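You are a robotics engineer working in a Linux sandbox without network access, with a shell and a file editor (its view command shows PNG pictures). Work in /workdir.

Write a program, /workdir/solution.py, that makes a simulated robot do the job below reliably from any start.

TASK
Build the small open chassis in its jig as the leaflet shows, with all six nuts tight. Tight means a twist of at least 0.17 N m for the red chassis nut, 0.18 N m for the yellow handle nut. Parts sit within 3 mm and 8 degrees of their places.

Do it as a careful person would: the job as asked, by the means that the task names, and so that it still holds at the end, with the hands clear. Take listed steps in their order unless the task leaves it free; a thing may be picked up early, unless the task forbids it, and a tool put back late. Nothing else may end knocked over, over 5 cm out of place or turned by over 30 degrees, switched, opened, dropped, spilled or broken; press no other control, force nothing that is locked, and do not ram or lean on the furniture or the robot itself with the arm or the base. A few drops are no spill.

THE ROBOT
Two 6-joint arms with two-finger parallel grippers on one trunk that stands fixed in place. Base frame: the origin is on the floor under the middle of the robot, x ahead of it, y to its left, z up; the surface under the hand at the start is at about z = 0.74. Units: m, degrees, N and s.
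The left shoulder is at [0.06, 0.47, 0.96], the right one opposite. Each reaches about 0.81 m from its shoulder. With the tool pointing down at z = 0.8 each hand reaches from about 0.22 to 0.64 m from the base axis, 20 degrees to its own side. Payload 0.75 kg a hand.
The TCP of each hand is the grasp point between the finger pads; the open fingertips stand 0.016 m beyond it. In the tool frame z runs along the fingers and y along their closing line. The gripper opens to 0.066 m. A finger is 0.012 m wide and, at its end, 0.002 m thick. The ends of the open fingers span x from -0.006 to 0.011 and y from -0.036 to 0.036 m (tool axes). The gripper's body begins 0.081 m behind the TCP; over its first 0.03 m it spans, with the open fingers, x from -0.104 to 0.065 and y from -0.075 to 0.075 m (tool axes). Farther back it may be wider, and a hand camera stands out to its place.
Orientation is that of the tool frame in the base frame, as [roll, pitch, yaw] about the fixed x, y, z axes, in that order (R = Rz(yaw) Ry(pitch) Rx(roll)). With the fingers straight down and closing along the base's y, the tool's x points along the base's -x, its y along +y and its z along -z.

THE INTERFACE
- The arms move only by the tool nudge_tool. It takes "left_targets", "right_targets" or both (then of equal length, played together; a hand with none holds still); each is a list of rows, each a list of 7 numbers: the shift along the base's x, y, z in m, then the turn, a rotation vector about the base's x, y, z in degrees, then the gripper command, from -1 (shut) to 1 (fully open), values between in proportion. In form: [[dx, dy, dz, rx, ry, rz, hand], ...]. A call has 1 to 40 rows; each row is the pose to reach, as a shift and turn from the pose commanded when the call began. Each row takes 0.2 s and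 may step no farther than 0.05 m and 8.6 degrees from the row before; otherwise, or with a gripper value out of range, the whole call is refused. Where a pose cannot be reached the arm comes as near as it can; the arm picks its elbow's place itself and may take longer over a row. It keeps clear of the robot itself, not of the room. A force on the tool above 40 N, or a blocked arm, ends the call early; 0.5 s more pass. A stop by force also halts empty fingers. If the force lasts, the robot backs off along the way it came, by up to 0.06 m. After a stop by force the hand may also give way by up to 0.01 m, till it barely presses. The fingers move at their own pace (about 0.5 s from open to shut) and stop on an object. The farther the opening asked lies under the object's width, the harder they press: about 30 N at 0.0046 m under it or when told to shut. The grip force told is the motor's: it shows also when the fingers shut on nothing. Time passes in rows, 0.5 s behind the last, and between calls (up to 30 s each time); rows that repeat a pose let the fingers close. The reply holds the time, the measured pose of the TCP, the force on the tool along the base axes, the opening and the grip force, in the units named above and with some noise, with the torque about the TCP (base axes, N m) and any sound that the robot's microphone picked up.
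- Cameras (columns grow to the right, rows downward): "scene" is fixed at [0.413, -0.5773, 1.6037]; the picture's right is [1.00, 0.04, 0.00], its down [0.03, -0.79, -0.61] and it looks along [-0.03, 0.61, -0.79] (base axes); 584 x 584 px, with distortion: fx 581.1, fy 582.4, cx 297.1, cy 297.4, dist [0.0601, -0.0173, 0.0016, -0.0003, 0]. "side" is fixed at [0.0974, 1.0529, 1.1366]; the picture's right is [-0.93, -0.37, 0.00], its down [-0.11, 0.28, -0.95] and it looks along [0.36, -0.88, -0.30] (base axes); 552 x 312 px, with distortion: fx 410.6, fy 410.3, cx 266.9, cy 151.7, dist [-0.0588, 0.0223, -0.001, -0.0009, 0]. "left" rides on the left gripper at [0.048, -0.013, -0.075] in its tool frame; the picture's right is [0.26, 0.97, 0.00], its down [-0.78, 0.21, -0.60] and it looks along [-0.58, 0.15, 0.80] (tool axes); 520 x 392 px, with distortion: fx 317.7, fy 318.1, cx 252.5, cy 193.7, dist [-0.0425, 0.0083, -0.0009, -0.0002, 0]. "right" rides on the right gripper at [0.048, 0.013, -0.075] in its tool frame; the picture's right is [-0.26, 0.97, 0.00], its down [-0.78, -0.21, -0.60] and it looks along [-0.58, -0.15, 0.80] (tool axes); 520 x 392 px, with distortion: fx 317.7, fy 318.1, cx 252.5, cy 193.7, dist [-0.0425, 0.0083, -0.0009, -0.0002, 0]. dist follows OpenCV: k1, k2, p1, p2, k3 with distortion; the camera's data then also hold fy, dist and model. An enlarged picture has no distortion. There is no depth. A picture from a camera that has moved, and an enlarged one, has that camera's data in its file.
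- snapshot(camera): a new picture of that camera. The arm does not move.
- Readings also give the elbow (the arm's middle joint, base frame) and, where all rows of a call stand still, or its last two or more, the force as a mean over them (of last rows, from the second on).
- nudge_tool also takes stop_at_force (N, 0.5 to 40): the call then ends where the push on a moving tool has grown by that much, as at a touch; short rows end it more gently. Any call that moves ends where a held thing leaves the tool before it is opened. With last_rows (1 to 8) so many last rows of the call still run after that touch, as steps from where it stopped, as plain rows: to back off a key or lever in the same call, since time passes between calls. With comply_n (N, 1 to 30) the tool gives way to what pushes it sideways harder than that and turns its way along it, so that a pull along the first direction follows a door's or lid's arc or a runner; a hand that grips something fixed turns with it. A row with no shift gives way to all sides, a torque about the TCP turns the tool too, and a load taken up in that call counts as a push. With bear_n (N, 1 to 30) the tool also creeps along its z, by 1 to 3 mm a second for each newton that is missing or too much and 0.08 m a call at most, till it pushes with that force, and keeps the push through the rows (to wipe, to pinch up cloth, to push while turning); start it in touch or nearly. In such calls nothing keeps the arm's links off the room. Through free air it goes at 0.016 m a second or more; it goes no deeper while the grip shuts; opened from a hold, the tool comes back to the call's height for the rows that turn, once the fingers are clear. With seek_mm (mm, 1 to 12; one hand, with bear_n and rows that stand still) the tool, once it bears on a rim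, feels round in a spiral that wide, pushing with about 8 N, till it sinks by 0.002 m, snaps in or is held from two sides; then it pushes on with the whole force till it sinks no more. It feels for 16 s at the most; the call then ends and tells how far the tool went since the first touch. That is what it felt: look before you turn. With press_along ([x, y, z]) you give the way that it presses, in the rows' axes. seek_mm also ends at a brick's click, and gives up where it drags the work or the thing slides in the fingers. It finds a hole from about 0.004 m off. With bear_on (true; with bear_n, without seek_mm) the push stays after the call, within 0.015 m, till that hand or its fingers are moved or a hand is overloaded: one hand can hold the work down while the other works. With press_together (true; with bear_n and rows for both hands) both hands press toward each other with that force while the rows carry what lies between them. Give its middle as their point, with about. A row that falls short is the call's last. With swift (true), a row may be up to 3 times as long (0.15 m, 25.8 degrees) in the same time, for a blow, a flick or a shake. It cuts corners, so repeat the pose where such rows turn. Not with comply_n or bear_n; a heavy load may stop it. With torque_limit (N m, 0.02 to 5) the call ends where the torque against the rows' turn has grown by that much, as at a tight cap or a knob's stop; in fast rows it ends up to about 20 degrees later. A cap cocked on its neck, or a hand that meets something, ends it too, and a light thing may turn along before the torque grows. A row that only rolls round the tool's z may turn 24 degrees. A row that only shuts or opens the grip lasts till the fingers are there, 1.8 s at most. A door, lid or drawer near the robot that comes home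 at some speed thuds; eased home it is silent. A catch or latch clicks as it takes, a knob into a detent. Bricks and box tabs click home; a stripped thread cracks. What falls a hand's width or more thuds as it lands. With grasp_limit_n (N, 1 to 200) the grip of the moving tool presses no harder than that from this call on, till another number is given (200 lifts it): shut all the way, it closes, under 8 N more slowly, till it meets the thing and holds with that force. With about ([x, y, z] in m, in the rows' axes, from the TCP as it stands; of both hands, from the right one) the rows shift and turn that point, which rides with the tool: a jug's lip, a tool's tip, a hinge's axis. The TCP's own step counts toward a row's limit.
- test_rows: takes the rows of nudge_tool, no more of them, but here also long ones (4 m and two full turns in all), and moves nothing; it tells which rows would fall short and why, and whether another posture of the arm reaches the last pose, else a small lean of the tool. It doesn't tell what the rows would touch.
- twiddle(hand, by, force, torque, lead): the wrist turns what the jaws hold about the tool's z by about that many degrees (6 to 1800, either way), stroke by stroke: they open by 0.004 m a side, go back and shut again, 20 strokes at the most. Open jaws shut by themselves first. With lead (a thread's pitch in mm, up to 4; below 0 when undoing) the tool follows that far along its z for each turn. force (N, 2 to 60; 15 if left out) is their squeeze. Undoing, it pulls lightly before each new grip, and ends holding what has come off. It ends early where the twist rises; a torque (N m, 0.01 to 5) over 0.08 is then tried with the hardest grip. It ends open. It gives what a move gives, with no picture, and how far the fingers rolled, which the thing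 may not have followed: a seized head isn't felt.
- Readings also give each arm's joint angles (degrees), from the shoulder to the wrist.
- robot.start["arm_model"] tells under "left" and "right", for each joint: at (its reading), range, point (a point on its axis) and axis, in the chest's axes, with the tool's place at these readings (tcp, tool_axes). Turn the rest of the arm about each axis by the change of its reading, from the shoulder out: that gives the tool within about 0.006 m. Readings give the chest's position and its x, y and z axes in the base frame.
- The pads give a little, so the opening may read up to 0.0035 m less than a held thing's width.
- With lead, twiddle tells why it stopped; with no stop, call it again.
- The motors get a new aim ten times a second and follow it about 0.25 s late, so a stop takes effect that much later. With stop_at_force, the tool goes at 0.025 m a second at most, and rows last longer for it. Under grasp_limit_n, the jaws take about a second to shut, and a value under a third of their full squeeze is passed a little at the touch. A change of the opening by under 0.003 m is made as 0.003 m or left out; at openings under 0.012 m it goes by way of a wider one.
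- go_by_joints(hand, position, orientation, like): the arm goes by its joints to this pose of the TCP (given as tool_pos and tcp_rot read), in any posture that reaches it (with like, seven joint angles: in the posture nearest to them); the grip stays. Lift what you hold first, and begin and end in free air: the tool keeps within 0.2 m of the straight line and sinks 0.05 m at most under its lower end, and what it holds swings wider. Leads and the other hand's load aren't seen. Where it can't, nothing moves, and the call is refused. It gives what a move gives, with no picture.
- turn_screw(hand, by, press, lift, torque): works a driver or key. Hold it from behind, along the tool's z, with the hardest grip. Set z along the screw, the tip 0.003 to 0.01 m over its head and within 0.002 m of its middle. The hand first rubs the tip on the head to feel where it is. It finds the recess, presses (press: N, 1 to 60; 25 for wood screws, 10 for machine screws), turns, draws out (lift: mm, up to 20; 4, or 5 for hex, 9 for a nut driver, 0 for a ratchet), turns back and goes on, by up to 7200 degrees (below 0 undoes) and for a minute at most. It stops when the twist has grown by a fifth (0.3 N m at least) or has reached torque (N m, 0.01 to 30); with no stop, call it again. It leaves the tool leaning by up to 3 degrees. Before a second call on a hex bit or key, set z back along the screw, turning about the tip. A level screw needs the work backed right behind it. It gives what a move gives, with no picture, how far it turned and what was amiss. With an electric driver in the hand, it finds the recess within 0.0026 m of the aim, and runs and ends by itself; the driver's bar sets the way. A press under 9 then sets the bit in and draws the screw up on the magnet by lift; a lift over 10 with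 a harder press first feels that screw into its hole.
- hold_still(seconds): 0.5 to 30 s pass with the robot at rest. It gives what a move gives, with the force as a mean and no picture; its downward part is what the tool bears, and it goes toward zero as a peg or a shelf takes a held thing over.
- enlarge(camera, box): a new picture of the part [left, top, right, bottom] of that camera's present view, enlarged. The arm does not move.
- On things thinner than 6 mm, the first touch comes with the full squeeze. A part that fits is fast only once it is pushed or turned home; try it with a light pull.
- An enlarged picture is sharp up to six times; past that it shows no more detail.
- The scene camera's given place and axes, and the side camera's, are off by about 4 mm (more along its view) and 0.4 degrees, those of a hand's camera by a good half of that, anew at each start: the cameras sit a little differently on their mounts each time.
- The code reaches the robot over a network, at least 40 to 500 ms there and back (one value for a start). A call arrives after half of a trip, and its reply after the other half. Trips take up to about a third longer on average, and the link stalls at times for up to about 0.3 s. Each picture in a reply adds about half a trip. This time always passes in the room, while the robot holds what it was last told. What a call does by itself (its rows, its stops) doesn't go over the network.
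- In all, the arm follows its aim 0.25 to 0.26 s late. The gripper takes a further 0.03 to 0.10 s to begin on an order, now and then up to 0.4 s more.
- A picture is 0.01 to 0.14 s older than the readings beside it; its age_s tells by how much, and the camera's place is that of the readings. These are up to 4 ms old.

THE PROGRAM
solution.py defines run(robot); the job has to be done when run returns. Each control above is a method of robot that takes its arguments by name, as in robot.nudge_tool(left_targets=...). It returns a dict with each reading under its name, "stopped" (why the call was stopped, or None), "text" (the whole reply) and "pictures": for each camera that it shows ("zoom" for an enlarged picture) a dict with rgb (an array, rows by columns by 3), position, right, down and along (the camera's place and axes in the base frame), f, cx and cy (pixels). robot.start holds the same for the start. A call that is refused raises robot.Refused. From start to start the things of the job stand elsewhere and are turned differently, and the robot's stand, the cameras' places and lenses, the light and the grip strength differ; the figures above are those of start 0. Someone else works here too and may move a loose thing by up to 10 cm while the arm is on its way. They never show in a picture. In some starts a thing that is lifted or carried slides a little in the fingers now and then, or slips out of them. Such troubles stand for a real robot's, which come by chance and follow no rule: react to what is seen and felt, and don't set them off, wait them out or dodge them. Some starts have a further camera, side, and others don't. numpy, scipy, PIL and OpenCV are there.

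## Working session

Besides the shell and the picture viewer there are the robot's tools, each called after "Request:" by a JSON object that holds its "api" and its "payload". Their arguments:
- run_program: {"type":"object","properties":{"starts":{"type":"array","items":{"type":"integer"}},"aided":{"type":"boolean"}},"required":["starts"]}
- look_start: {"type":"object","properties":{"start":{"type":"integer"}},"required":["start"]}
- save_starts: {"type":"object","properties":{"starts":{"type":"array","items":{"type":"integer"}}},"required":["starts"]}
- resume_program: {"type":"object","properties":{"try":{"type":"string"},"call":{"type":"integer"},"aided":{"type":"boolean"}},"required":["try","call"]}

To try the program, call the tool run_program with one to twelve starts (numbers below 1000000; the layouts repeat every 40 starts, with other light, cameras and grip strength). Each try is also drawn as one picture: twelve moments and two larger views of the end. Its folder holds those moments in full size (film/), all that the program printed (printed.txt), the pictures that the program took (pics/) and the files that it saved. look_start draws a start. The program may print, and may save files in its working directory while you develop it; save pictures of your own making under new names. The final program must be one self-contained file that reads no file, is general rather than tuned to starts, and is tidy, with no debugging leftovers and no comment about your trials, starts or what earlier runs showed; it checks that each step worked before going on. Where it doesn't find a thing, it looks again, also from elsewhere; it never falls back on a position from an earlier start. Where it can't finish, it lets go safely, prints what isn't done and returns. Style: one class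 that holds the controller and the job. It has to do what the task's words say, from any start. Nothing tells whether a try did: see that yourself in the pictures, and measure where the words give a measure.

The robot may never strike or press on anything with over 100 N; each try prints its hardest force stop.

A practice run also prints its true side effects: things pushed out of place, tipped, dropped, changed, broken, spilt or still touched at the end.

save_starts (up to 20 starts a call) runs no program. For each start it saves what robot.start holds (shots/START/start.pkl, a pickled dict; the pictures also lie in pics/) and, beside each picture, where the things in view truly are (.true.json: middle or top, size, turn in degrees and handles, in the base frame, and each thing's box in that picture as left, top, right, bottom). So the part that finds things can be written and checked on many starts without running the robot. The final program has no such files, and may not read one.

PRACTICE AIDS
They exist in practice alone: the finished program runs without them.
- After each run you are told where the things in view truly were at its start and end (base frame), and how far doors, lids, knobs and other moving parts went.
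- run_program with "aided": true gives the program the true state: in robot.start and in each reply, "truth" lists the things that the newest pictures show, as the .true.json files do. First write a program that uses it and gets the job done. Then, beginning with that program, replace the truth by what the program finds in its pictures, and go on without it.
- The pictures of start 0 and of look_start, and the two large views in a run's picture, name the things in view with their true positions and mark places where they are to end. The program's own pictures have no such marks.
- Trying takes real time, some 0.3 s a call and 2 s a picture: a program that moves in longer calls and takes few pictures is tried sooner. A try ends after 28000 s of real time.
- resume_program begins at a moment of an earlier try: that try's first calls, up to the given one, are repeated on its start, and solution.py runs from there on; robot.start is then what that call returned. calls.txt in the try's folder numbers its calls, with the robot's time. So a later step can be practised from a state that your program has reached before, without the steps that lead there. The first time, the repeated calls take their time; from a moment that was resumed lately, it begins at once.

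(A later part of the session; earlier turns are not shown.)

```bash
cd /workdir && cmp solution.py solution_042.py && wc -l solution.py src/*.py && cat src/f4_handling.py
```

```text
  2325 solution.py
    87 src/a_geom.py
   133 src/b_shapes.py
   197 src/c_parts.py
   260 src/d_vision.py
    99 src/d_vision2.py
   202 src/e_arm.py
   240 src/f1_motion.py
   133 src/f2_seeing.py
   178 src/f2b_survey.py
   209 src/f3_planning.py
   312 src/f4_handling.py
   143 src/f5_nuts.py
   132 src/f6_job.py
  4650 total
    # ------------------------------------------------------------ travelling

    def lowest(self, arm, q):
        """How far over the table the hand and its load are in a posture."""
        gripper, camera, _, *load = self.moving_bodies(arm, q)
        return min(apply(body.pose, body.shape.cloud)[:, 2].min() for body in (gripper, camera, *load)) - TABLE

    def route(self, arm, goal):
        """A path that leads up, across over the tops of all loose parts, and down to a posture; None if none is clear."""
        other = self.other(arm)
        scene = obstacles(self.furniture() + self.standing() + self.arm_bodies(other) + ([other.held] if other.held else []))
        needs = [max(CRUISE - self.lowest(arm, q), 0) for q in (arm.q, goal)]
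        routes = []
        for first, last, fold in itertools.product((0, 0.04, 0.08, 0.16), (0, 0.04, 0.08, 0.16), (0, 0.35, 0.7, 1)):
            up, down = hoist(arm.q, needs[0] + first), hoist(goal, needs[1] + last)[::-1]
            routes.append((up, [up[-1], folded(up[-1], fold), folded(down[0], fold), down[0]], down))
        routes.sort(key=lambda legs: leg_lengths(sum(legs, [])).sum())
        for room, (up, across, down) in itertools.product((14 * MM, 6 * MM), routes):
            postures = sweep(across, 0.02)
            postures = [postures[k] for k in np.argsort(np.arange(len(postures)) * 0.618034 % 1)]
            if all(leeway(q) > min(leeway(arm.q), 0) - 2 * DEG and self.lowest(arm, q) > CRUISE - 0.01
                   and clearance(self.moving_bodies(arm, q), scene, 0.02) > room for q in postures):
                return [q for leg in (up, across, down) if leg_lengths(leg).sum() > MM for q in sweep(leg)] + [goal]
        return None

    def travel(self, arm, goal, gap=None):
        """Goes to a posture, and there sets the fingers to a gap."""
        arm.base = moved(arm.shoulder, arm.errors[6:12])
        self.update_tool(arm)
        path = self.route(arm, goal)
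        if path is None:
            raise RuntimeError(f"the {arm.hand} arm finds no clear way")
        self.follow(arm, path, learn=0.2)
        self.expect(arm, self.tool_at(arm, goal), 0.02)
        if gap is not None and abs(gap - arm.gap) > 2 * MM:
            self.set_gap(arm, gap)

    def parkings(self, arm):
        """Folded postures out of the way; those first that hide least of the table's middle from the fixed cameras."""
        middle = level_grid(np.arange(0.3, 0.66, 0.03), np.arange(-0.24, 0.3, 0.03)) + EZ * (TABLE + 0.05)
        postures = [np.array([np.sign(arm.base[1, 3]) * swing, -35, 125, 0, 80, 0]) * DEG for swing in (60, 90, 30, 0)]
        return sorted(postures, key=lambda q: sum(hidden(middle, eye.pose[:3, 3], world_solids(self.arm_bodies(arm, q))).sum()
                                                  for eye in self.eyes.values()))

    def park(self, arm):
        if np.abs(arm.q - arm.parking).max() > 5 * DEG:
            self.travel(arm, arm.parking)

    # ------------------------------------------------------------ measuring

    def fit(self, views, movers, start=3 * MM):
        """Fits the views' eyes, what is built so far, and the movers, each of which comes with its doubt."""
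        built = [part for part in self.placed() if not any(part is body for body, _ in movers)]
        movers = movers + [(part, on_table(0.5 * MM, 0.6 * DEG)) for part in built]
        bodies = [body for body, _ in movers]
        priors = [(thing, thing.pose, doubt) for thing, doubt in movers + [(view.eye, view.eye.doubt) for view in views]]
        return fit_edges(views, [self.jig] + bodies, priors, [self.leaflet] + self.standing(*bodies), start)

    def correct(self, arm, eye):
        """Sets the arm's whole frame off so that its camera is where it was measured; this holds nearby."""
        held = arm.held and arm.held.pose
        arm.base = eye.pose @ inverse(self.tool_at(arm, eye.q) @ arm.mount) @ arm.base
        if arm.held:
            arm.grasp = inverse(self.tool_at(arm, eye.q)) @ held
        self.update_tool(arm)

    def confirm(self, arm, part):
        """Finds a part anew from above it, since it or its neighbours may have been moved."""
        before, spots = part.pose, self.table_spots(2.5 * MM)
        views = [self.look(arm.hand), self.look_round("scene", core_of(part), 0.13)]
        self.doubt_parts(self.loose(), views)
        self.forget(part)
        guesses = [new_body(part.kind, before) for _ in range(2)]
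        for view, guess in zip(views, guesses):
            fit_edges([view], [guess], [(guess, before, lying_doubt(part, 8 * MM, 8 * DEG))], self.masks(), 5 * MM)
        found = [guess for guess in guesses if guess.match > MATCHED]
        for view in views:
            found += self.candidates(view, spots[norm(spots - before[:3, 3] * [1, 1, 0] - EZ * TABLE) < 0.13], False)
        known = len(self.parts)
        self.adopt(found, views, MATCHED + 0.06)
        near = [new for new in self.parts[known:] if new.kind == part.kind and norm((new.pose - before)[:3, 3]) < 12 * MM]
        if not near:
            self.refute(part)
            raise RuntimeError(f"the {KINDS[part.kind].title} is not where it was")
        self.forget(near[0])
        self.parts.append(part)
        part.pose = min(near[0].pose @ like_turns(part.kind), key=lambda turned: norm(difference(turned, before)[3:]))

    def locate(self, arm, part, start):
        """Measures a loose part and its neighbours with the hand's own camera, and sees which way up a nut lies."""
        view = self.look(arm.hand, box_corners(part), 0.012 + start)
        near = [other for other in self.loose()
                if other is not part and in_picture(view, project(view, box_corners(other))[0]).any()]
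        doubt = lying_doubt(part, 2 * start, 6 * DEG)
        self.fit([view], [(part, doubt)] + [(other, on_table(3 * MM, 3 * DEG)) for other in near], start)
        self.correct(arm, view.eye)
        if KINDS[part.kind].nut:
            flipped = new_body(part.kind, part.pose @ pose(EZ * part.shape.high, rot_x(np.pi)))
            fit_edges([view], [flipped], [(flipped, flipped.pose, doubt)], self.masks(part), start)
            if flipped.match > max(part.match + 0.04, MATCHED):
                part.pose = flipped.pose
                raise RuntimeError(f"the {KINDS[part.kind].title} lies the other way up")
        if part.match < 0.37:
            raise RuntimeError(f"the hand's camera does not see the {KINDS[part.kind].title}")

    def sight_part(self, arm, part, doubt):
        """Measures the hand's camera against a part that the other hand holds."""
        view = self.look(arm.hand, box_corners(part), doubt + 0.01)
        expected, eyes = view.eye.pose, []
        for shift in (-0.5, 0, 0.5):
            view.eye = Record(pose=expected @ pose(EZ * shift * doubt), q=arm.q)
            aim_roughly(view, part, doubt)
            fit_edges([view], [part], [(view.eye, view.eye.pose, in_space(doubt / 2, 3 * DEG))], start=4 * MM)
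            eyes.append(view.eye)
        eye = max(eyes, key=lambda eye: eye.match)
        if eye.match < 0.35:
            raise RuntimeError(f"the {arm.hand} hand's camera does not see the {KINDS[part.kind].title}")
        self.correct(arm, eye)

    def slips(self, arm, before, views):
        """Where the held part fits the views if it has slid or swung in the fingers, or has sunk down its pegs."""
        tips, name = arm.tool @ pose(FINGERTIP), arm.held.kind
        swung = [new_body(name, tips @ pose(np.array([x, 0, z]) * MM, rot_y(tilt * DEG)) @ inverse(tips) @ before)
                 for x, z, tilt in itertools.product((-16, -8, 0, 8, 16), (-8, 0, 8), (-24, -12, 0, 12, 24))]
        sunk = [new_body(name, before @ pose(EZ * height * MM)) for height in range(-12, 5, 2)]
        for bodies, start in ((swung, 4 * MM), (sunk, MM)):
            for body in bodies:
                fit_edges(views, [body], [(body, body.pose, in_space(4 * MM, 6 * DEG))], self.masks(), start)
        return swung + sunk

    def measure(self, arm, part, goal, thorough=False):
        """Measures a part in or at the hand against the jig and what is built in it, with every camera that sees it.
        Where it is not found at once, or if asked to be thorough, it also tries slips in the fingers."""
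        points, before = np.vstack([box_corners(part), box_corners(new_body(part.kind, goal))]), part.pose
        views = [self.look(camera, points, 0.03) for camera in (arm.hand, *self.eyes)]
        self.fit(views, [(part, in_space(2 * MM, 2 * DEG))])
        if arm.held and (thorough or part.match < FOUND):
            part.pose = max([part, *self.slips(arm, before, views)], key=sureness).pose
            self.fit(views, [(part, in_space(2 * MM, 2 * DEG))], 1.1 * MM)
        if part.match < 0.35:
            part.pose = before
            raise RuntimeError(f"the cameras do not see the {KINDS[part.kind].title} where it should be")
        self.correct(arm, views[0].eye)
        for eye in self.eyes.values():
            eye.doubt = eye.covariance + in_space(0.1 * MM, 0.005 * DEG)

    def seat_for(self, name, nominal):
        """A nominal seat, shifted and turned onto the pegs as they stand."""
        holes = apply(nominal, KINDS[name].holes)
        pegs = [(peg, part) for part in self.placed() for peg in apply(part.pose, KINDS[part.kind].pegs)]
        mates = [min(pegs, key=lambda peg: norm((peg[0] - hole)[:2])) for hole in holes] if name != "foot" else []
        if not mates:
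            return nominal
        ends = np.array([peg for peg, _ in mates])
        heading = np.arctan2(*(ends[-1] - ends[0])[1::-1]) if len(ends) > 1 else yaw_of(mates[0][1].pose)
        turn = 0 if KINDS[name].nut else wrap(heading - yaw_of(nominal), np.pi / 2)
        return moved(nominal, np.r_[(ends - holes).mean(0)[:2], 0, 0, 0, turn])

    def home_for(self, name, nominal):
        """Where a part is to end. A second rail is set off like the first, so that their pegs keep their distance."""
        kind, across = KINDS[name], nominal[:3, 1]
        twins = self.placed(name) if len(kind.holes) > 1 and len(kind.pegs) else []
        return pose(1.3 * across * sum(across @ (twin.pose - self.jig.pose @ twin.place)[:3, 3] for twin in twins)) @ nominal

    @staticmethod
    def height_over(part, seat):
        """How far the higher of the part's holes is over its seat."""
        return apply(part.pose, KINDS[part.kind].holes)[:, 2].max() - seat[2, 3]

    # ------------------------------------------------------------ taking and leaving

    def pick(self, carry):
        arm, part = carry.arm, carry.source.part
        self.park(self.other(arm))
        self.focus, grasp, tips = core_of(part), inverse(part.pose) @ carry.take, pose(FINGERTIP)
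        gap, q = carry.width + 2 * carry.source.play, self.joints_to(arm, carry.take)
        postures = sorted(self.viewpoints(arm, self.focus, (0.22, 0.27, 0.33)), key=lambda other: leg_lengths([q, other])[0])
        self.travel(arm, next((other for other in postures[:6] if self.route(arm, other)), hoist(q, CRUISE)[-1]), FULL_GAP)
        self.confirm(arm, part)
        if (clearance(self.hand_bodies(arm, part.pose @ grasp, gap), self.scene(part)) < 0
                or leeway(self.joints_to(arm, part.pose @ grasp)) < -DEG):
            raise RuntimeError(f"the {KINDS[part.kind].title} cannot be taken as planned")
        self.set_gap(arm, gap)
        self.travel(arm, self.joints_to(arm, backed(part.pose @ grasp, 0.048)))
        self.locate(arm, part, 4 * MM)
        goal = part.pose @ grasp @ tips
        self.move(arm, backed(part.pose @ grasp, 0.033), raised(part.pose @ grasp, 5 * MM), step=0.012)
        self.expect(arm, raised(part.pose @ grasp, 5 * MM), 6 * MM)
        self.settle(arm, tips, goal, 0.02, 1.2 * MM)
        self.dip(arm, tips, goal[2, 3] + 0.5 * MM)
        self.expect(arm, part.pose @ grasp, 6.5 * MM)
        self.seize(carry, grasp)
        self.rise(arm, 0.03)

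    def seize(self, carry, grasp):
        """Shuts the fingers on a part; the grasp is the tool's pose as planned, in the part's frame."""
        arm, part = carry.arm, carry.source.part
        self.set_gap(arm, 0, rows=4, grasp_limit_n=200)
        if not carry.width - 4 * MM < arm.gap < carry.width + 3 * MM:
            raise RuntimeError(f"the fingers did not close on the {KINDS[part.kind].title}")
        centred = inverse(arm.tool) @ part.pose
        centred[1, 3] -= apply(centred, grasp[:3, 3])[1]
        arm.held, arm.grasp, arm.carry = part, centred, carry

    def hand_over(self, giver, carry):
        """Passes the held part to the other hand, whose camera finds it first. The empty hand then backs away."""
        part, taker, grasp = giver.held, carry.arm, inverse(carry.source.where) @ carry.take
        self.travel(giver, carry.source.posture)
        self.set_gap(taker, carry.width + 2 * OPEN_PLAY)
        self.travel(taker, self.joints_to(taker, part.pose @ grasp @ STAND_OFF))
        try:
            for share, doubt in ((0.5, 0.025), (0, 8 * MM)):
                self.sight_part(taker, part, doubt)
                self.close_in(taker, between(part.pose @ grasp, part.pose @ grasp @ STAND_OFF, share), 2 * MM)
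            self.seize(carry, grasp)
            giver.held = None
        finally:
            empty, width = (giver, giver.carry.width) if taker.held else (taker, carry.width)
            self.set_gap(empty, width + 2 * OPEN_PLAY, rows=3)
            self.move(empty, empty.tool @ STAND_OFF, step=0.012)

    def deliver(self, arm):
        """Takes the held part to its place, or to a spot on the table; if it is held so that neither can be done, the other
        hand takes it over."""
        part, rests = arm.held, KINDS[arm.held.kind].rests
        self.park(self.other(arm))
        landing = self.landing(arm, rests[:1])
        arm.carry.tries += 1
        if landing is None and arm.carry.tries <= TRIES_PER_GRASP:
            self.rise(arm, max(CRUISE - self.lowest(arm, arm.q), 0.01))
            self.measure(arm, part, part.pose, True)
            carry = self.meeting(arm)
            if carry:
                return self.hand_over(arm, carry)
        landing = landing or self.landing(arm, rests) or self.way_back(arm)
        if landing.place is None:
            self.put_down(arm, landing.goal)
        else:
            self.insert(arm, landing.goal)
        if arm.carry.tries == 1:
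            self.shun(arm.carry, -1)

    def put_down(self, arm, goal):
        self.travel(arm, self.joints_to(arm, raised(goal, 0.015) @ inverse(arm.grasp)))
        with contextlib.suppress(RuntimeError):
            self.measure(arm, arm.held, goal)
        self.move(arm, raised(goal, 4 * MM) @ inverse(arm.grasp), raised(goal, -1.5 * MM) @ inverse(arm.grasp), step=4 * MM)
        part = self.release(arm, goal)
        self.locate(arm, part, 4 * MM)

    def insert(self, arm, nominal):
        """Sets the held part over its pegs or pocket, sees that it has entered, and lowers it onto its seat."""
        part, kind = arm.held, KINDS[arm.held.kind]
        self.travel(arm, self.joints_to(arm, raised(nominal, kind.depth + 0.012) @ inverse(arm.grasp)))
        self.measure(arm, part, nominal, arm.carry.tries > 1)
        for attempt, probe in enumerate(PROBES):
            if self.enter(arm, nominal, probe, attempt > 0):
                break
            self.move(arm, raised(arm.tool, 8 * MM), step=4 * MM)
            self.measure(arm, part, nominal, attempt == 1)
        else:
            raise RuntimeError(f"the {kind.title} does not enter its place")
        seat = self.seat_for(part.kind, nominal)
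        self.push_home(arm, raised(seat, NUT_RUN - 1.5 * MM) if kind.nut else self.home_for(part.kind, nominal))
        self.release(arm, raised(seat, NUT_RUN - 2 * MM) if kind.nut else seat)
        self.measure(arm, part, seat)
        part.place, part.tight, part.tries = self.place_of(part), False, []
        if part.place is None:
            raise RuntimeError(f"the {kind.title} has not stayed in its place")
        part.pose = pose([*part.pose[:2, 3], (part.pose if kind.nut else seat)[2, 3]], rot_z(yaw_of(part.pose)))

    def enter(self, arm, nominal, probe, rubbing):
        """Lines the held part up just over its pegs, or by a probe's offset beside them, dips it, and may rub it about on
        their tips. Tells whether it has entered."""
        part, kind = arm.held, KINDS[arm.held.kind]
        for count in range(4):
            tips, before = raised(self.seat_for(part.kind, nominal), kind.depth), part.pose
            self.settle(arm, arm.grasp, pose(probe) @ tips, kind.lever, 0.35 * MM)
            if count and norm(difference(part.pose, before) * [1, 1, 1, 0.1, 0.1, 0.1]) < 3 * MM:
                break
            self.measure(arm, part, nominal)
        for depth in (3 * MM, 5 * MM):
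            self.dip(arm, arm.grasp, tips[2, 3] - depth)
            self.measure(arm, part, nominal)
            if not -ENTERED < self.height_over(part, tips) < -0.4 * MM:
                break
        if rubbing and self.height_over(part, tips) > -ENTERED:
            self.wriggle(arm, arm.grasp, raised(tips, -5 * MM), kind.lever, 2 * MM)
            self.measure(arm, part, nominal)
        return self.height_over(part, tips) < -ENTERED

    def push_home(self, arm, home):
        """Slides the held part down its pegs; where it catches, it is wriggled and pressed ever harder."""
        part, kind = arm.held, KINDS[arm.held.kind]
        for attempt in range(6):
            height, effort = self.height_over(part, home), min(attempt, 3) * MM
            if height > 1.2 * MM:
                if attempt:
                    self.wriggle(arm, arm.grasp, raised(home, height - 2 * MM - effort), kind.lever, effort)
                self.move(arm, raised(home, -1.5 * MM - effort) @ inverse(arm.grasp), step=6 * MM)
                self.measure(arm, part, home)
            if self.height_over(part, home) <= 1.2 * MM + 0.3 * effort:
                return
        raise RuntimeError(f"the {kind.title} does not go down onto its seat")

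    def release(self, arm, where):
        """Lets go of the held part, which is to stay where it is said to be, and lifts the hand off it."""
        part, arm.held = arm.held, None
        part.pose, self.focus = where, where[:3, 3]
        self.set_gap(arm, arm.carry.width + 2 * RELEASE_PLAY, rows=3)
        self.withdraw(arm)
        return part
```

```bash
cd /workdir && cat src/f2b_survey.py src/f6_job.py
```

```text
    # ------------------------------------------------------------ finding the parts

    def missing(self, name):
        return len(KINDS[name].places) - sum(part.kind == name for part in self.parts)

    def placed(self, name=None):
        return [part for part in self.standing() if part.place is not None and name in (None, part.kind)]

    def loose(self, name=None):
        return [part for part in self.standing() if part.place is None and name in (None, part.kind)]

    def open_places(self, name):
        return [place for place in KINDS[name].places if not any(part.place is place for part in self.placed(name))]

    def forget(self, part):
        self.parts = [other for other in self.parts if other is not part]

    def refute(self, part):
        """Forgets a part that is not where it seemed to be; it will take more to believe that again."""
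        self.forget(part)
        self.refuted.append(new_body(part.kind, part.pose))

    def over_jig(self, points):
        return (np.abs(apply(inverse(self.jig.pose), points)[..., :2]) < [0.09, 0.125]).all(-1)

    def table_spots(self, step):
        return apply(self.jig.pose, level_grid(np.arange(-0.225, 0.305, step), np.arange(-0.53, 0.53, step)))

    def masks(self, *left_out):
        """The known things, a little larger than they are, so that they hide their own edges from a search."""
        return [self.leaflet] + [Record(shape=part.shape, pose=part.pose, blur=1.5 * MM) for part in self.standing(*left_out)]

    def candidates(self, view, spots, toppled):
        """Where the view suggests that missing parts are; toppled ones may lie any way up, and on what is built."""
        spots = spots[in_picture(view, project(view, spots)[0], -60)]
        if not len(spots):
            return []
        maps, over = search_maps(view, view.f / np.median(project(view, spots)[1])), self.over_jig(spots)
        tops = [JIG_TOP] + [top for name, top in SHELVES if self.placed(name)]
        levels = [spots[~over]] + [spots[over] + EZ * top * MM for top in tops if toppled]
        solids = world_solids([self.leaflet, *view.screens, *self.standing()])
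        found = [part for name, kind in KINDS.items() if self.missing(name) for rest in kind.rests[:None if toppled else 1]
                 for level in levels for part in search(view, maps, name, rest, level, solids, self.missing(name) + 2)]
        for part in found:
            fit_edges([view], [part], [(part, part.pose, on_table(3 * MM, 4 * DEG))], [self.leaflet], 1.2 * MM)
        return [part for part in found if part.match > 0.4]

    def place_of(self, part):
        """The open place that a part sits in, or None; a nut may still have to be run down."""
        kind = KINDS[part.kind]
        for place in self.open_places(part.kind):
            off = inverse(self.jig.pose @ place) @ part.pose
            if (norm(off[:2, 3]) < 4.5 * MM and -SEATED < off[2, 3] < (NUT_RUN + MM if kind.nut else SEATED)
                    and tilt_of(off) < 6 * DEG and abs(wrap(yaw_of(off), 2 * np.pi / kind.turns)) < 7.6 * DEG):
                return place
        return None

    def can_lie(self, part):
        """Whether a part can truly be where it seems to be: in its place, or lying on something and not reaching into it."""
        if overlaps(part, [self.leaflet] + self.loose()):
            return False
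        return self.place_of(part) is not None or (not overlaps(part, self.placed(), pegged=True)
                                                   and apply(part.pose, part.shape.cloud)[:, 2].min() > TABLE - 2.5 * MM
                                                   and clearance([part], self.scene()) < 4 * MM)

    def telling(self, views, part):
        """The views in which a part is not in line with a known one of its colour, which it could be mistaken for."""
        twins = [other for other in self.standing() if KINDS[other.kind].paint == KINDS[part.kind].paint]
        origins = [view.eye.pose[:3, 3] for view in views]
        return [view for view, origin in zip(views, origins)
                if not (twins and hidden(2 * core_of(part)[None] - origin, origin, world_solids(twins))[0])]

    def adopt(self, candidates, views, least=FOUND):
        """Takes the candidates that the views agree on for parts, the surest first; they then explain their edges.
        In doubt, a part sits in its place, or else stands upright."""
        distinct = []
        for part in sorted(filter(self.can_lie, candidates), key=sureness, reverse=True):
            if all(other.kind != part.kind or norm(core_of(other) - core_of(part)) > 8 * MM
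                   or norm(other.pose[:3, 2] - part.pose[:3, 2]) > 0.1 for other in distinct):
                distinct.append(Record(**vars(new_body(part.kind, part.pose)), worth=np.inf, judged=None))
        while distinct:
            part = distinct.pop(int(np.argmax([part.worth for part in distinct])))
            if not self.missing(part.kind) or not self.can_lie(part):
                continue
            part.place = self.place_of(part)
            if part.judged == len(self.parts):
                self.parts.append(part)
                continue
            match = agreement(self.telling(views, part), part, self.masks()) + 0.06 * (part.place is not None)
            match -= 0.03 * sum(old.kind == part.kind and norm(core_of(old) - core_of(part)) < 0.015 for old in self.refuted)
            part.worth, part.judged = match - 0.04 * (tilt_of(part.pose) > DEG) - 0.04 * is_toppled(part), len(self.parts)
            if match > least:
                distinct.append(part)

    def topmost(self):
        """The placed parts that no later one is built on; only these can have left their places."""
        def spots(body):
            return apply(body.pose, np.vstack([KINDS[body.kind].holes, KINDS[body.kind].pegs]))[:, :2]
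        return [part for part in self.placed() if all(norm(spots(part)[:, None] - spots(other)).min() > 5 * MM
                                                      for other in self.placed() if other.place[2, 3] > part.place[2, 3])]

    def doubt_parts(self, parts, views):
        """Forgets those of the parts that the views should show plainly but do not."""
        for part in parts:
            others, matches = [self.leaflet] + self.standing(part), []
            for view in views:
                shown = len(visible_samples(view, part, world_solids([part, *others, *view.screens])).pick)
                if (view.f * MM / norm(view.eye.pose[:3, 3] - part.pose[:3, 3]) > 0.7
                        and shown > max(20, 0.6 * len(visible_samples(boundless(view), part, world_solids([part])).pick))):
                    matches.append(agreement([view], part, others, 4 * MM))
            if matches and (max(matches) if part.place is None else np.mean(matches)) < MATCHED:
                self.refute(part)

    def in_sight(self, view, spots):
        solids = world_solids([self.leaflet, *view.screens])
        return np.all([in_picture(view, project(view, points)[0], 10) & ~hidden(points, view.eye.pose[:3, 3], solids)
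                       for points in (spots, spots + EZ * 0.05)], axis=0)

    def look_round(self, camera, spot, span=0.16):
        return self.look(camera, spot + span * level_grid((-1, 1), (-1, 1)) + EZ * 0.03, 0.02)

    def overlook(self, spot, spots, wanted):
        """Takes a hand's camera to where it sees most of the wanted spots, and returns its view."""
        arm = min(self.arms.values(), key=lambda arm: (arm.held is not None, norm(arm.base[:3, 3] - spot)))
        self.park(self.other(arm))

        def worth(q):
            lens, eye = self.lenses[arm.hand], Record(pose=self.tool_at(arm, q) @ arm.mount)
            view = Record(eye=eye, f=lens.f, centre=lens.centre, rgb=lens.rgb, screens=self.arm_bodies(arm, q, FULL_GAP))
            return (wanted * np.minimum(0.4 / norm(spots - eye.pose[:3, 3]), 1) ** 4) @ self.in_sight(view, spots)
        postures = sorted(self.viewpoints(arm, spot, (0.3, 0.38)), key=worth, reverse=True)
        for q in postures[:8]:
            with contextlib.suppress(RuntimeError):
                self.travel(arm, q, FULL_GAP)
                break
        return self.look_round(arm.hand, spot)

    def survey(self, focus=None):
        """Looks from ever new places till every part is found. A focus is where something went wrong.
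        If that takes long, unsure finds are dropped, since they may be a missing part mistaken for another."""
        spots, fine = self.table_spots(0.02), self.table_spots(2.5 * MM)
        if focus is None:
            wanted = 1.0 - self.over_jig(spots)
            tiles = [[x, side * y, 0] for side in (-1, 1) for x, y in ((-0.07, 0.14), (-0.09, 0.4), (0.16, 0.38))]
            fresh = [self.look_round("scene", tile) for tile in apply(self.jig.pose, tiles)]
        else:
            focus = np.r_[focus[:2], TABLE]
            wanted = 0.02 + np.exp(-(norm(spots - focus) / 0.12) ** 2)
            fresh = [self.overlook(focus, spots, wanted)] + [self.look_round(camera, focus) for camera in self.eyes]
        wanted[hidden(spots - EZ * MM, self.leaflet.pose[:3, 3] + EZ * 10, world_solids([self.leaflet, STAND]))] = 0
        views, found = [], []
        for count in range(12):
            views += fresh
            near = [part for part in self.topmost() if focus is None or norm((core_of(part) - focus)[:2]) < 0.2]
            self.doubt_parts(self.loose() + near, fresh)
            if count == 3:
                self.parts = [part for part in self.parts if part.place is not None or part.worth > FOUND]
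            toppled = focus is not None or count > 5
            for view in fresh:
                wanted[self.in_sight(view, spots)] *= 0.2
                found += self.candidates(view, fine, toppled)
            self.adopt(found + (self.askew(found, views) if toppled else []), views, FOUND - 0.01 * count)
            if not any(self.missing(name) for name in KINDS):
                return
            spot = spots[(np.exp(-(norm(spots[:, None] - spots) / 0.08) ** 2) @ wanted).argmax()]
            fresh = [self.overlook(spot, spots, wanted), self.look_round("scene", spot)]
            wanted *= 1 - 0.5 * np.exp(-(norm(spots - spot) / 0.1) ** 2)

    def askew(self, found, views):
        """Further candidates: those found and those at the next open places, set free to shift and tilt."""
        guesses = [part for part in found if self.missing(part.kind)]
        guesses += [new_body(name, raised(self.jig.pose @ place, height)) for name in KINDS if self.missing(name)
                    for place in self.open_places(name) for height in np.arange(0, KINDS[name].depth + 5 * MM, 6 * MM)]
        parts = [new_body(guess.kind, guess.pose) for guess in guesses]
        for part in parts:
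            fit_edges(views, [part], [(part, part.pose, in_space(5 * MM, 8 * DEG))], self.masks(), 5 * MM)
        return [part for part in parts if part.match > 0.4]

    # ------------------------------------------------------------ the leaflet's steps

    def prepare(self):
        """Finds the jig and the leaflet, measures cameras and arms against the jig, and finds the parts."""
        for arm in self.arms.values():
            self.take_aim(arm)
            self.calibrate_mount(arm)
        for k, camera in itertools.product(range(4), self.eyes):
            for arm in self.arms.values():
                arm.parking = self.parkings(arm)[k]
                self.follow(arm, sweep([arm.q, arm.parking]), learn=0.2)
            self.jig = self.find_jig(camera)
            if self.jig.match > MATCHED:
                break
        else:
            raise RuntimeError("the jig is not in sight")
        self.leaflet = new_body("leaflet", self.jig.pose @ pose([0.12, 0, 0]))
        self.calibrate_eyes()
        self.find_leaflet()
        for arm in self.arms.values():
            self.calibrate_arm(arm)
            self.park(arm)
        self.survey()
        self.prepared = True

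    def free_hands(self):
        """Opens the hands that carry nothing and lifts both. Tells where a part was lost, or else where the work was."""
        self.read(self.robot.hold_still(seconds=0.5))
        focus = self.focus
        for arm in self.holders():
            if not self.holds(arm):
                focus = arm.tool[:3, 3]
                self.forget(arm.held)
                arm.held = None
        for arm in self.arms.values():
            if not arm.held and arm.grip < -0.99:
                self.set_gap(arm, arm.gap + 2 * OPEN_PLAY, rows=3)
            if self.lowest(arm, arm.q) < CRUISE - 0.01:
                self.rise(arm, CRUISE - self.lowest(arm, arm.q))
        return focus

    def holders(self):
        return [arm for arm in self.arms.values() if arm.held]

    def slack_nuts(self):
        return [part for part in self.placed() if KINDS[part.kind].nut and not part.tight]

    def take_stock(self):
        """After a setback: frees the hands, and looks at what has become of the parts."""
        focus = self.free_hands()
        if not self.holders():
            self.survey(focus)

    def inspect(self, name):
        """Ends a step of the leaflet: with the hands out of the way, the fixed cameras must show the topmost parts in place."""
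        for arm in self.arms.values():
            self.park(arm)
        self.inspected.add(name)
        self.focus, count, topmost = self.jig.pose[:3, 3], len(self.parts), self.topmost()
        self.doubt_parts(topmost, [self.look(camera, [box_corners(part) for part in topmost]) for camera in self.eyes])
        if len(self.parts) < count:
            raise RuntimeError("a part is no longer in its place")

    def next_step(self):
        """Does what comes next by the leaflet, and tells whether there was anything to do."""
        holders, slack = self.holders(), self.slack_nuts()
        name = next((name for name in KINDS if self.open_places(name) or name not in self.inspected), None)
        if holders:
            self.deliver(holders[0])
        elif slack:
            self.tighten(slack[0])
        elif name and not self.open_places(name):
            self.inspect(name)
        elif name and not self.loose(name):
            raise RuntimeError(f"a {KINDS[name].title} is not to be found")
        elif name:
            carry = self.plan(name)
            self.shun(carry, 1)
            self.pick(carry)
        return bool(holders or slack or name)

    @contextlib.contextmanager
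    def attempt(self):
        """Catches and reports a setback, and notes whether there was one."""
        try:
            yield
            self.upset = False
        except (RuntimeError, ValueError, self.robot.Refused) as setback:
            self.upset = True
            self.report(setback)

    def report(self, setback):
        print(f"Setback: {setback}")

    def build(self):
        """Works through the steps, taking stock after each setback, till all is done or nothing comes of it any more."""
        idle, done = 0, 0
        while idle < 24:
            with self.attempt():
                if not self.prepared:
                    self.prepare()
                elif self.upset:
                    self.take_stock()
                elif not self.next_step():
                    break
            progress = sum(1 + part.tight for part in self.placed())
            idle, done = (0, progress) if progress > done else (idle + 1, done)
        if self.prepared:
            self.leave()
        self.sum_up()

    def leave(self):
        """Puts down what is still held and takes the hands away."""
        with self.attempt():
            self.free_hands()
        for arm in self.holders():
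            with self.attempt():
                arm.carry.tries = TRIES_PER_GRASP
                self.put_down(arm, (self.landing(arm, KINDS[arm.held.kind].rests) or self.way_back(arm)).goal)
        for arm in self.arms.values():
            with self.attempt():
                self.park(arm)

    def sum_up(self):
        counts = {kind.title: len(self.open_places(name)) for name, kind in KINDS.items()}
        undone = [f"{count} x {title} not in place" for title, count in counts.items() if count]
        undone += [f"{KINDS[nut.kind].title} not tight" for nut in self.slack_nuts()]
        print("Not done: " + "; ".join(undone) if undone else "The chassis is built and its six nuts are tight.")


def run(robot):
    ChassisBuilder(robot).build()
```

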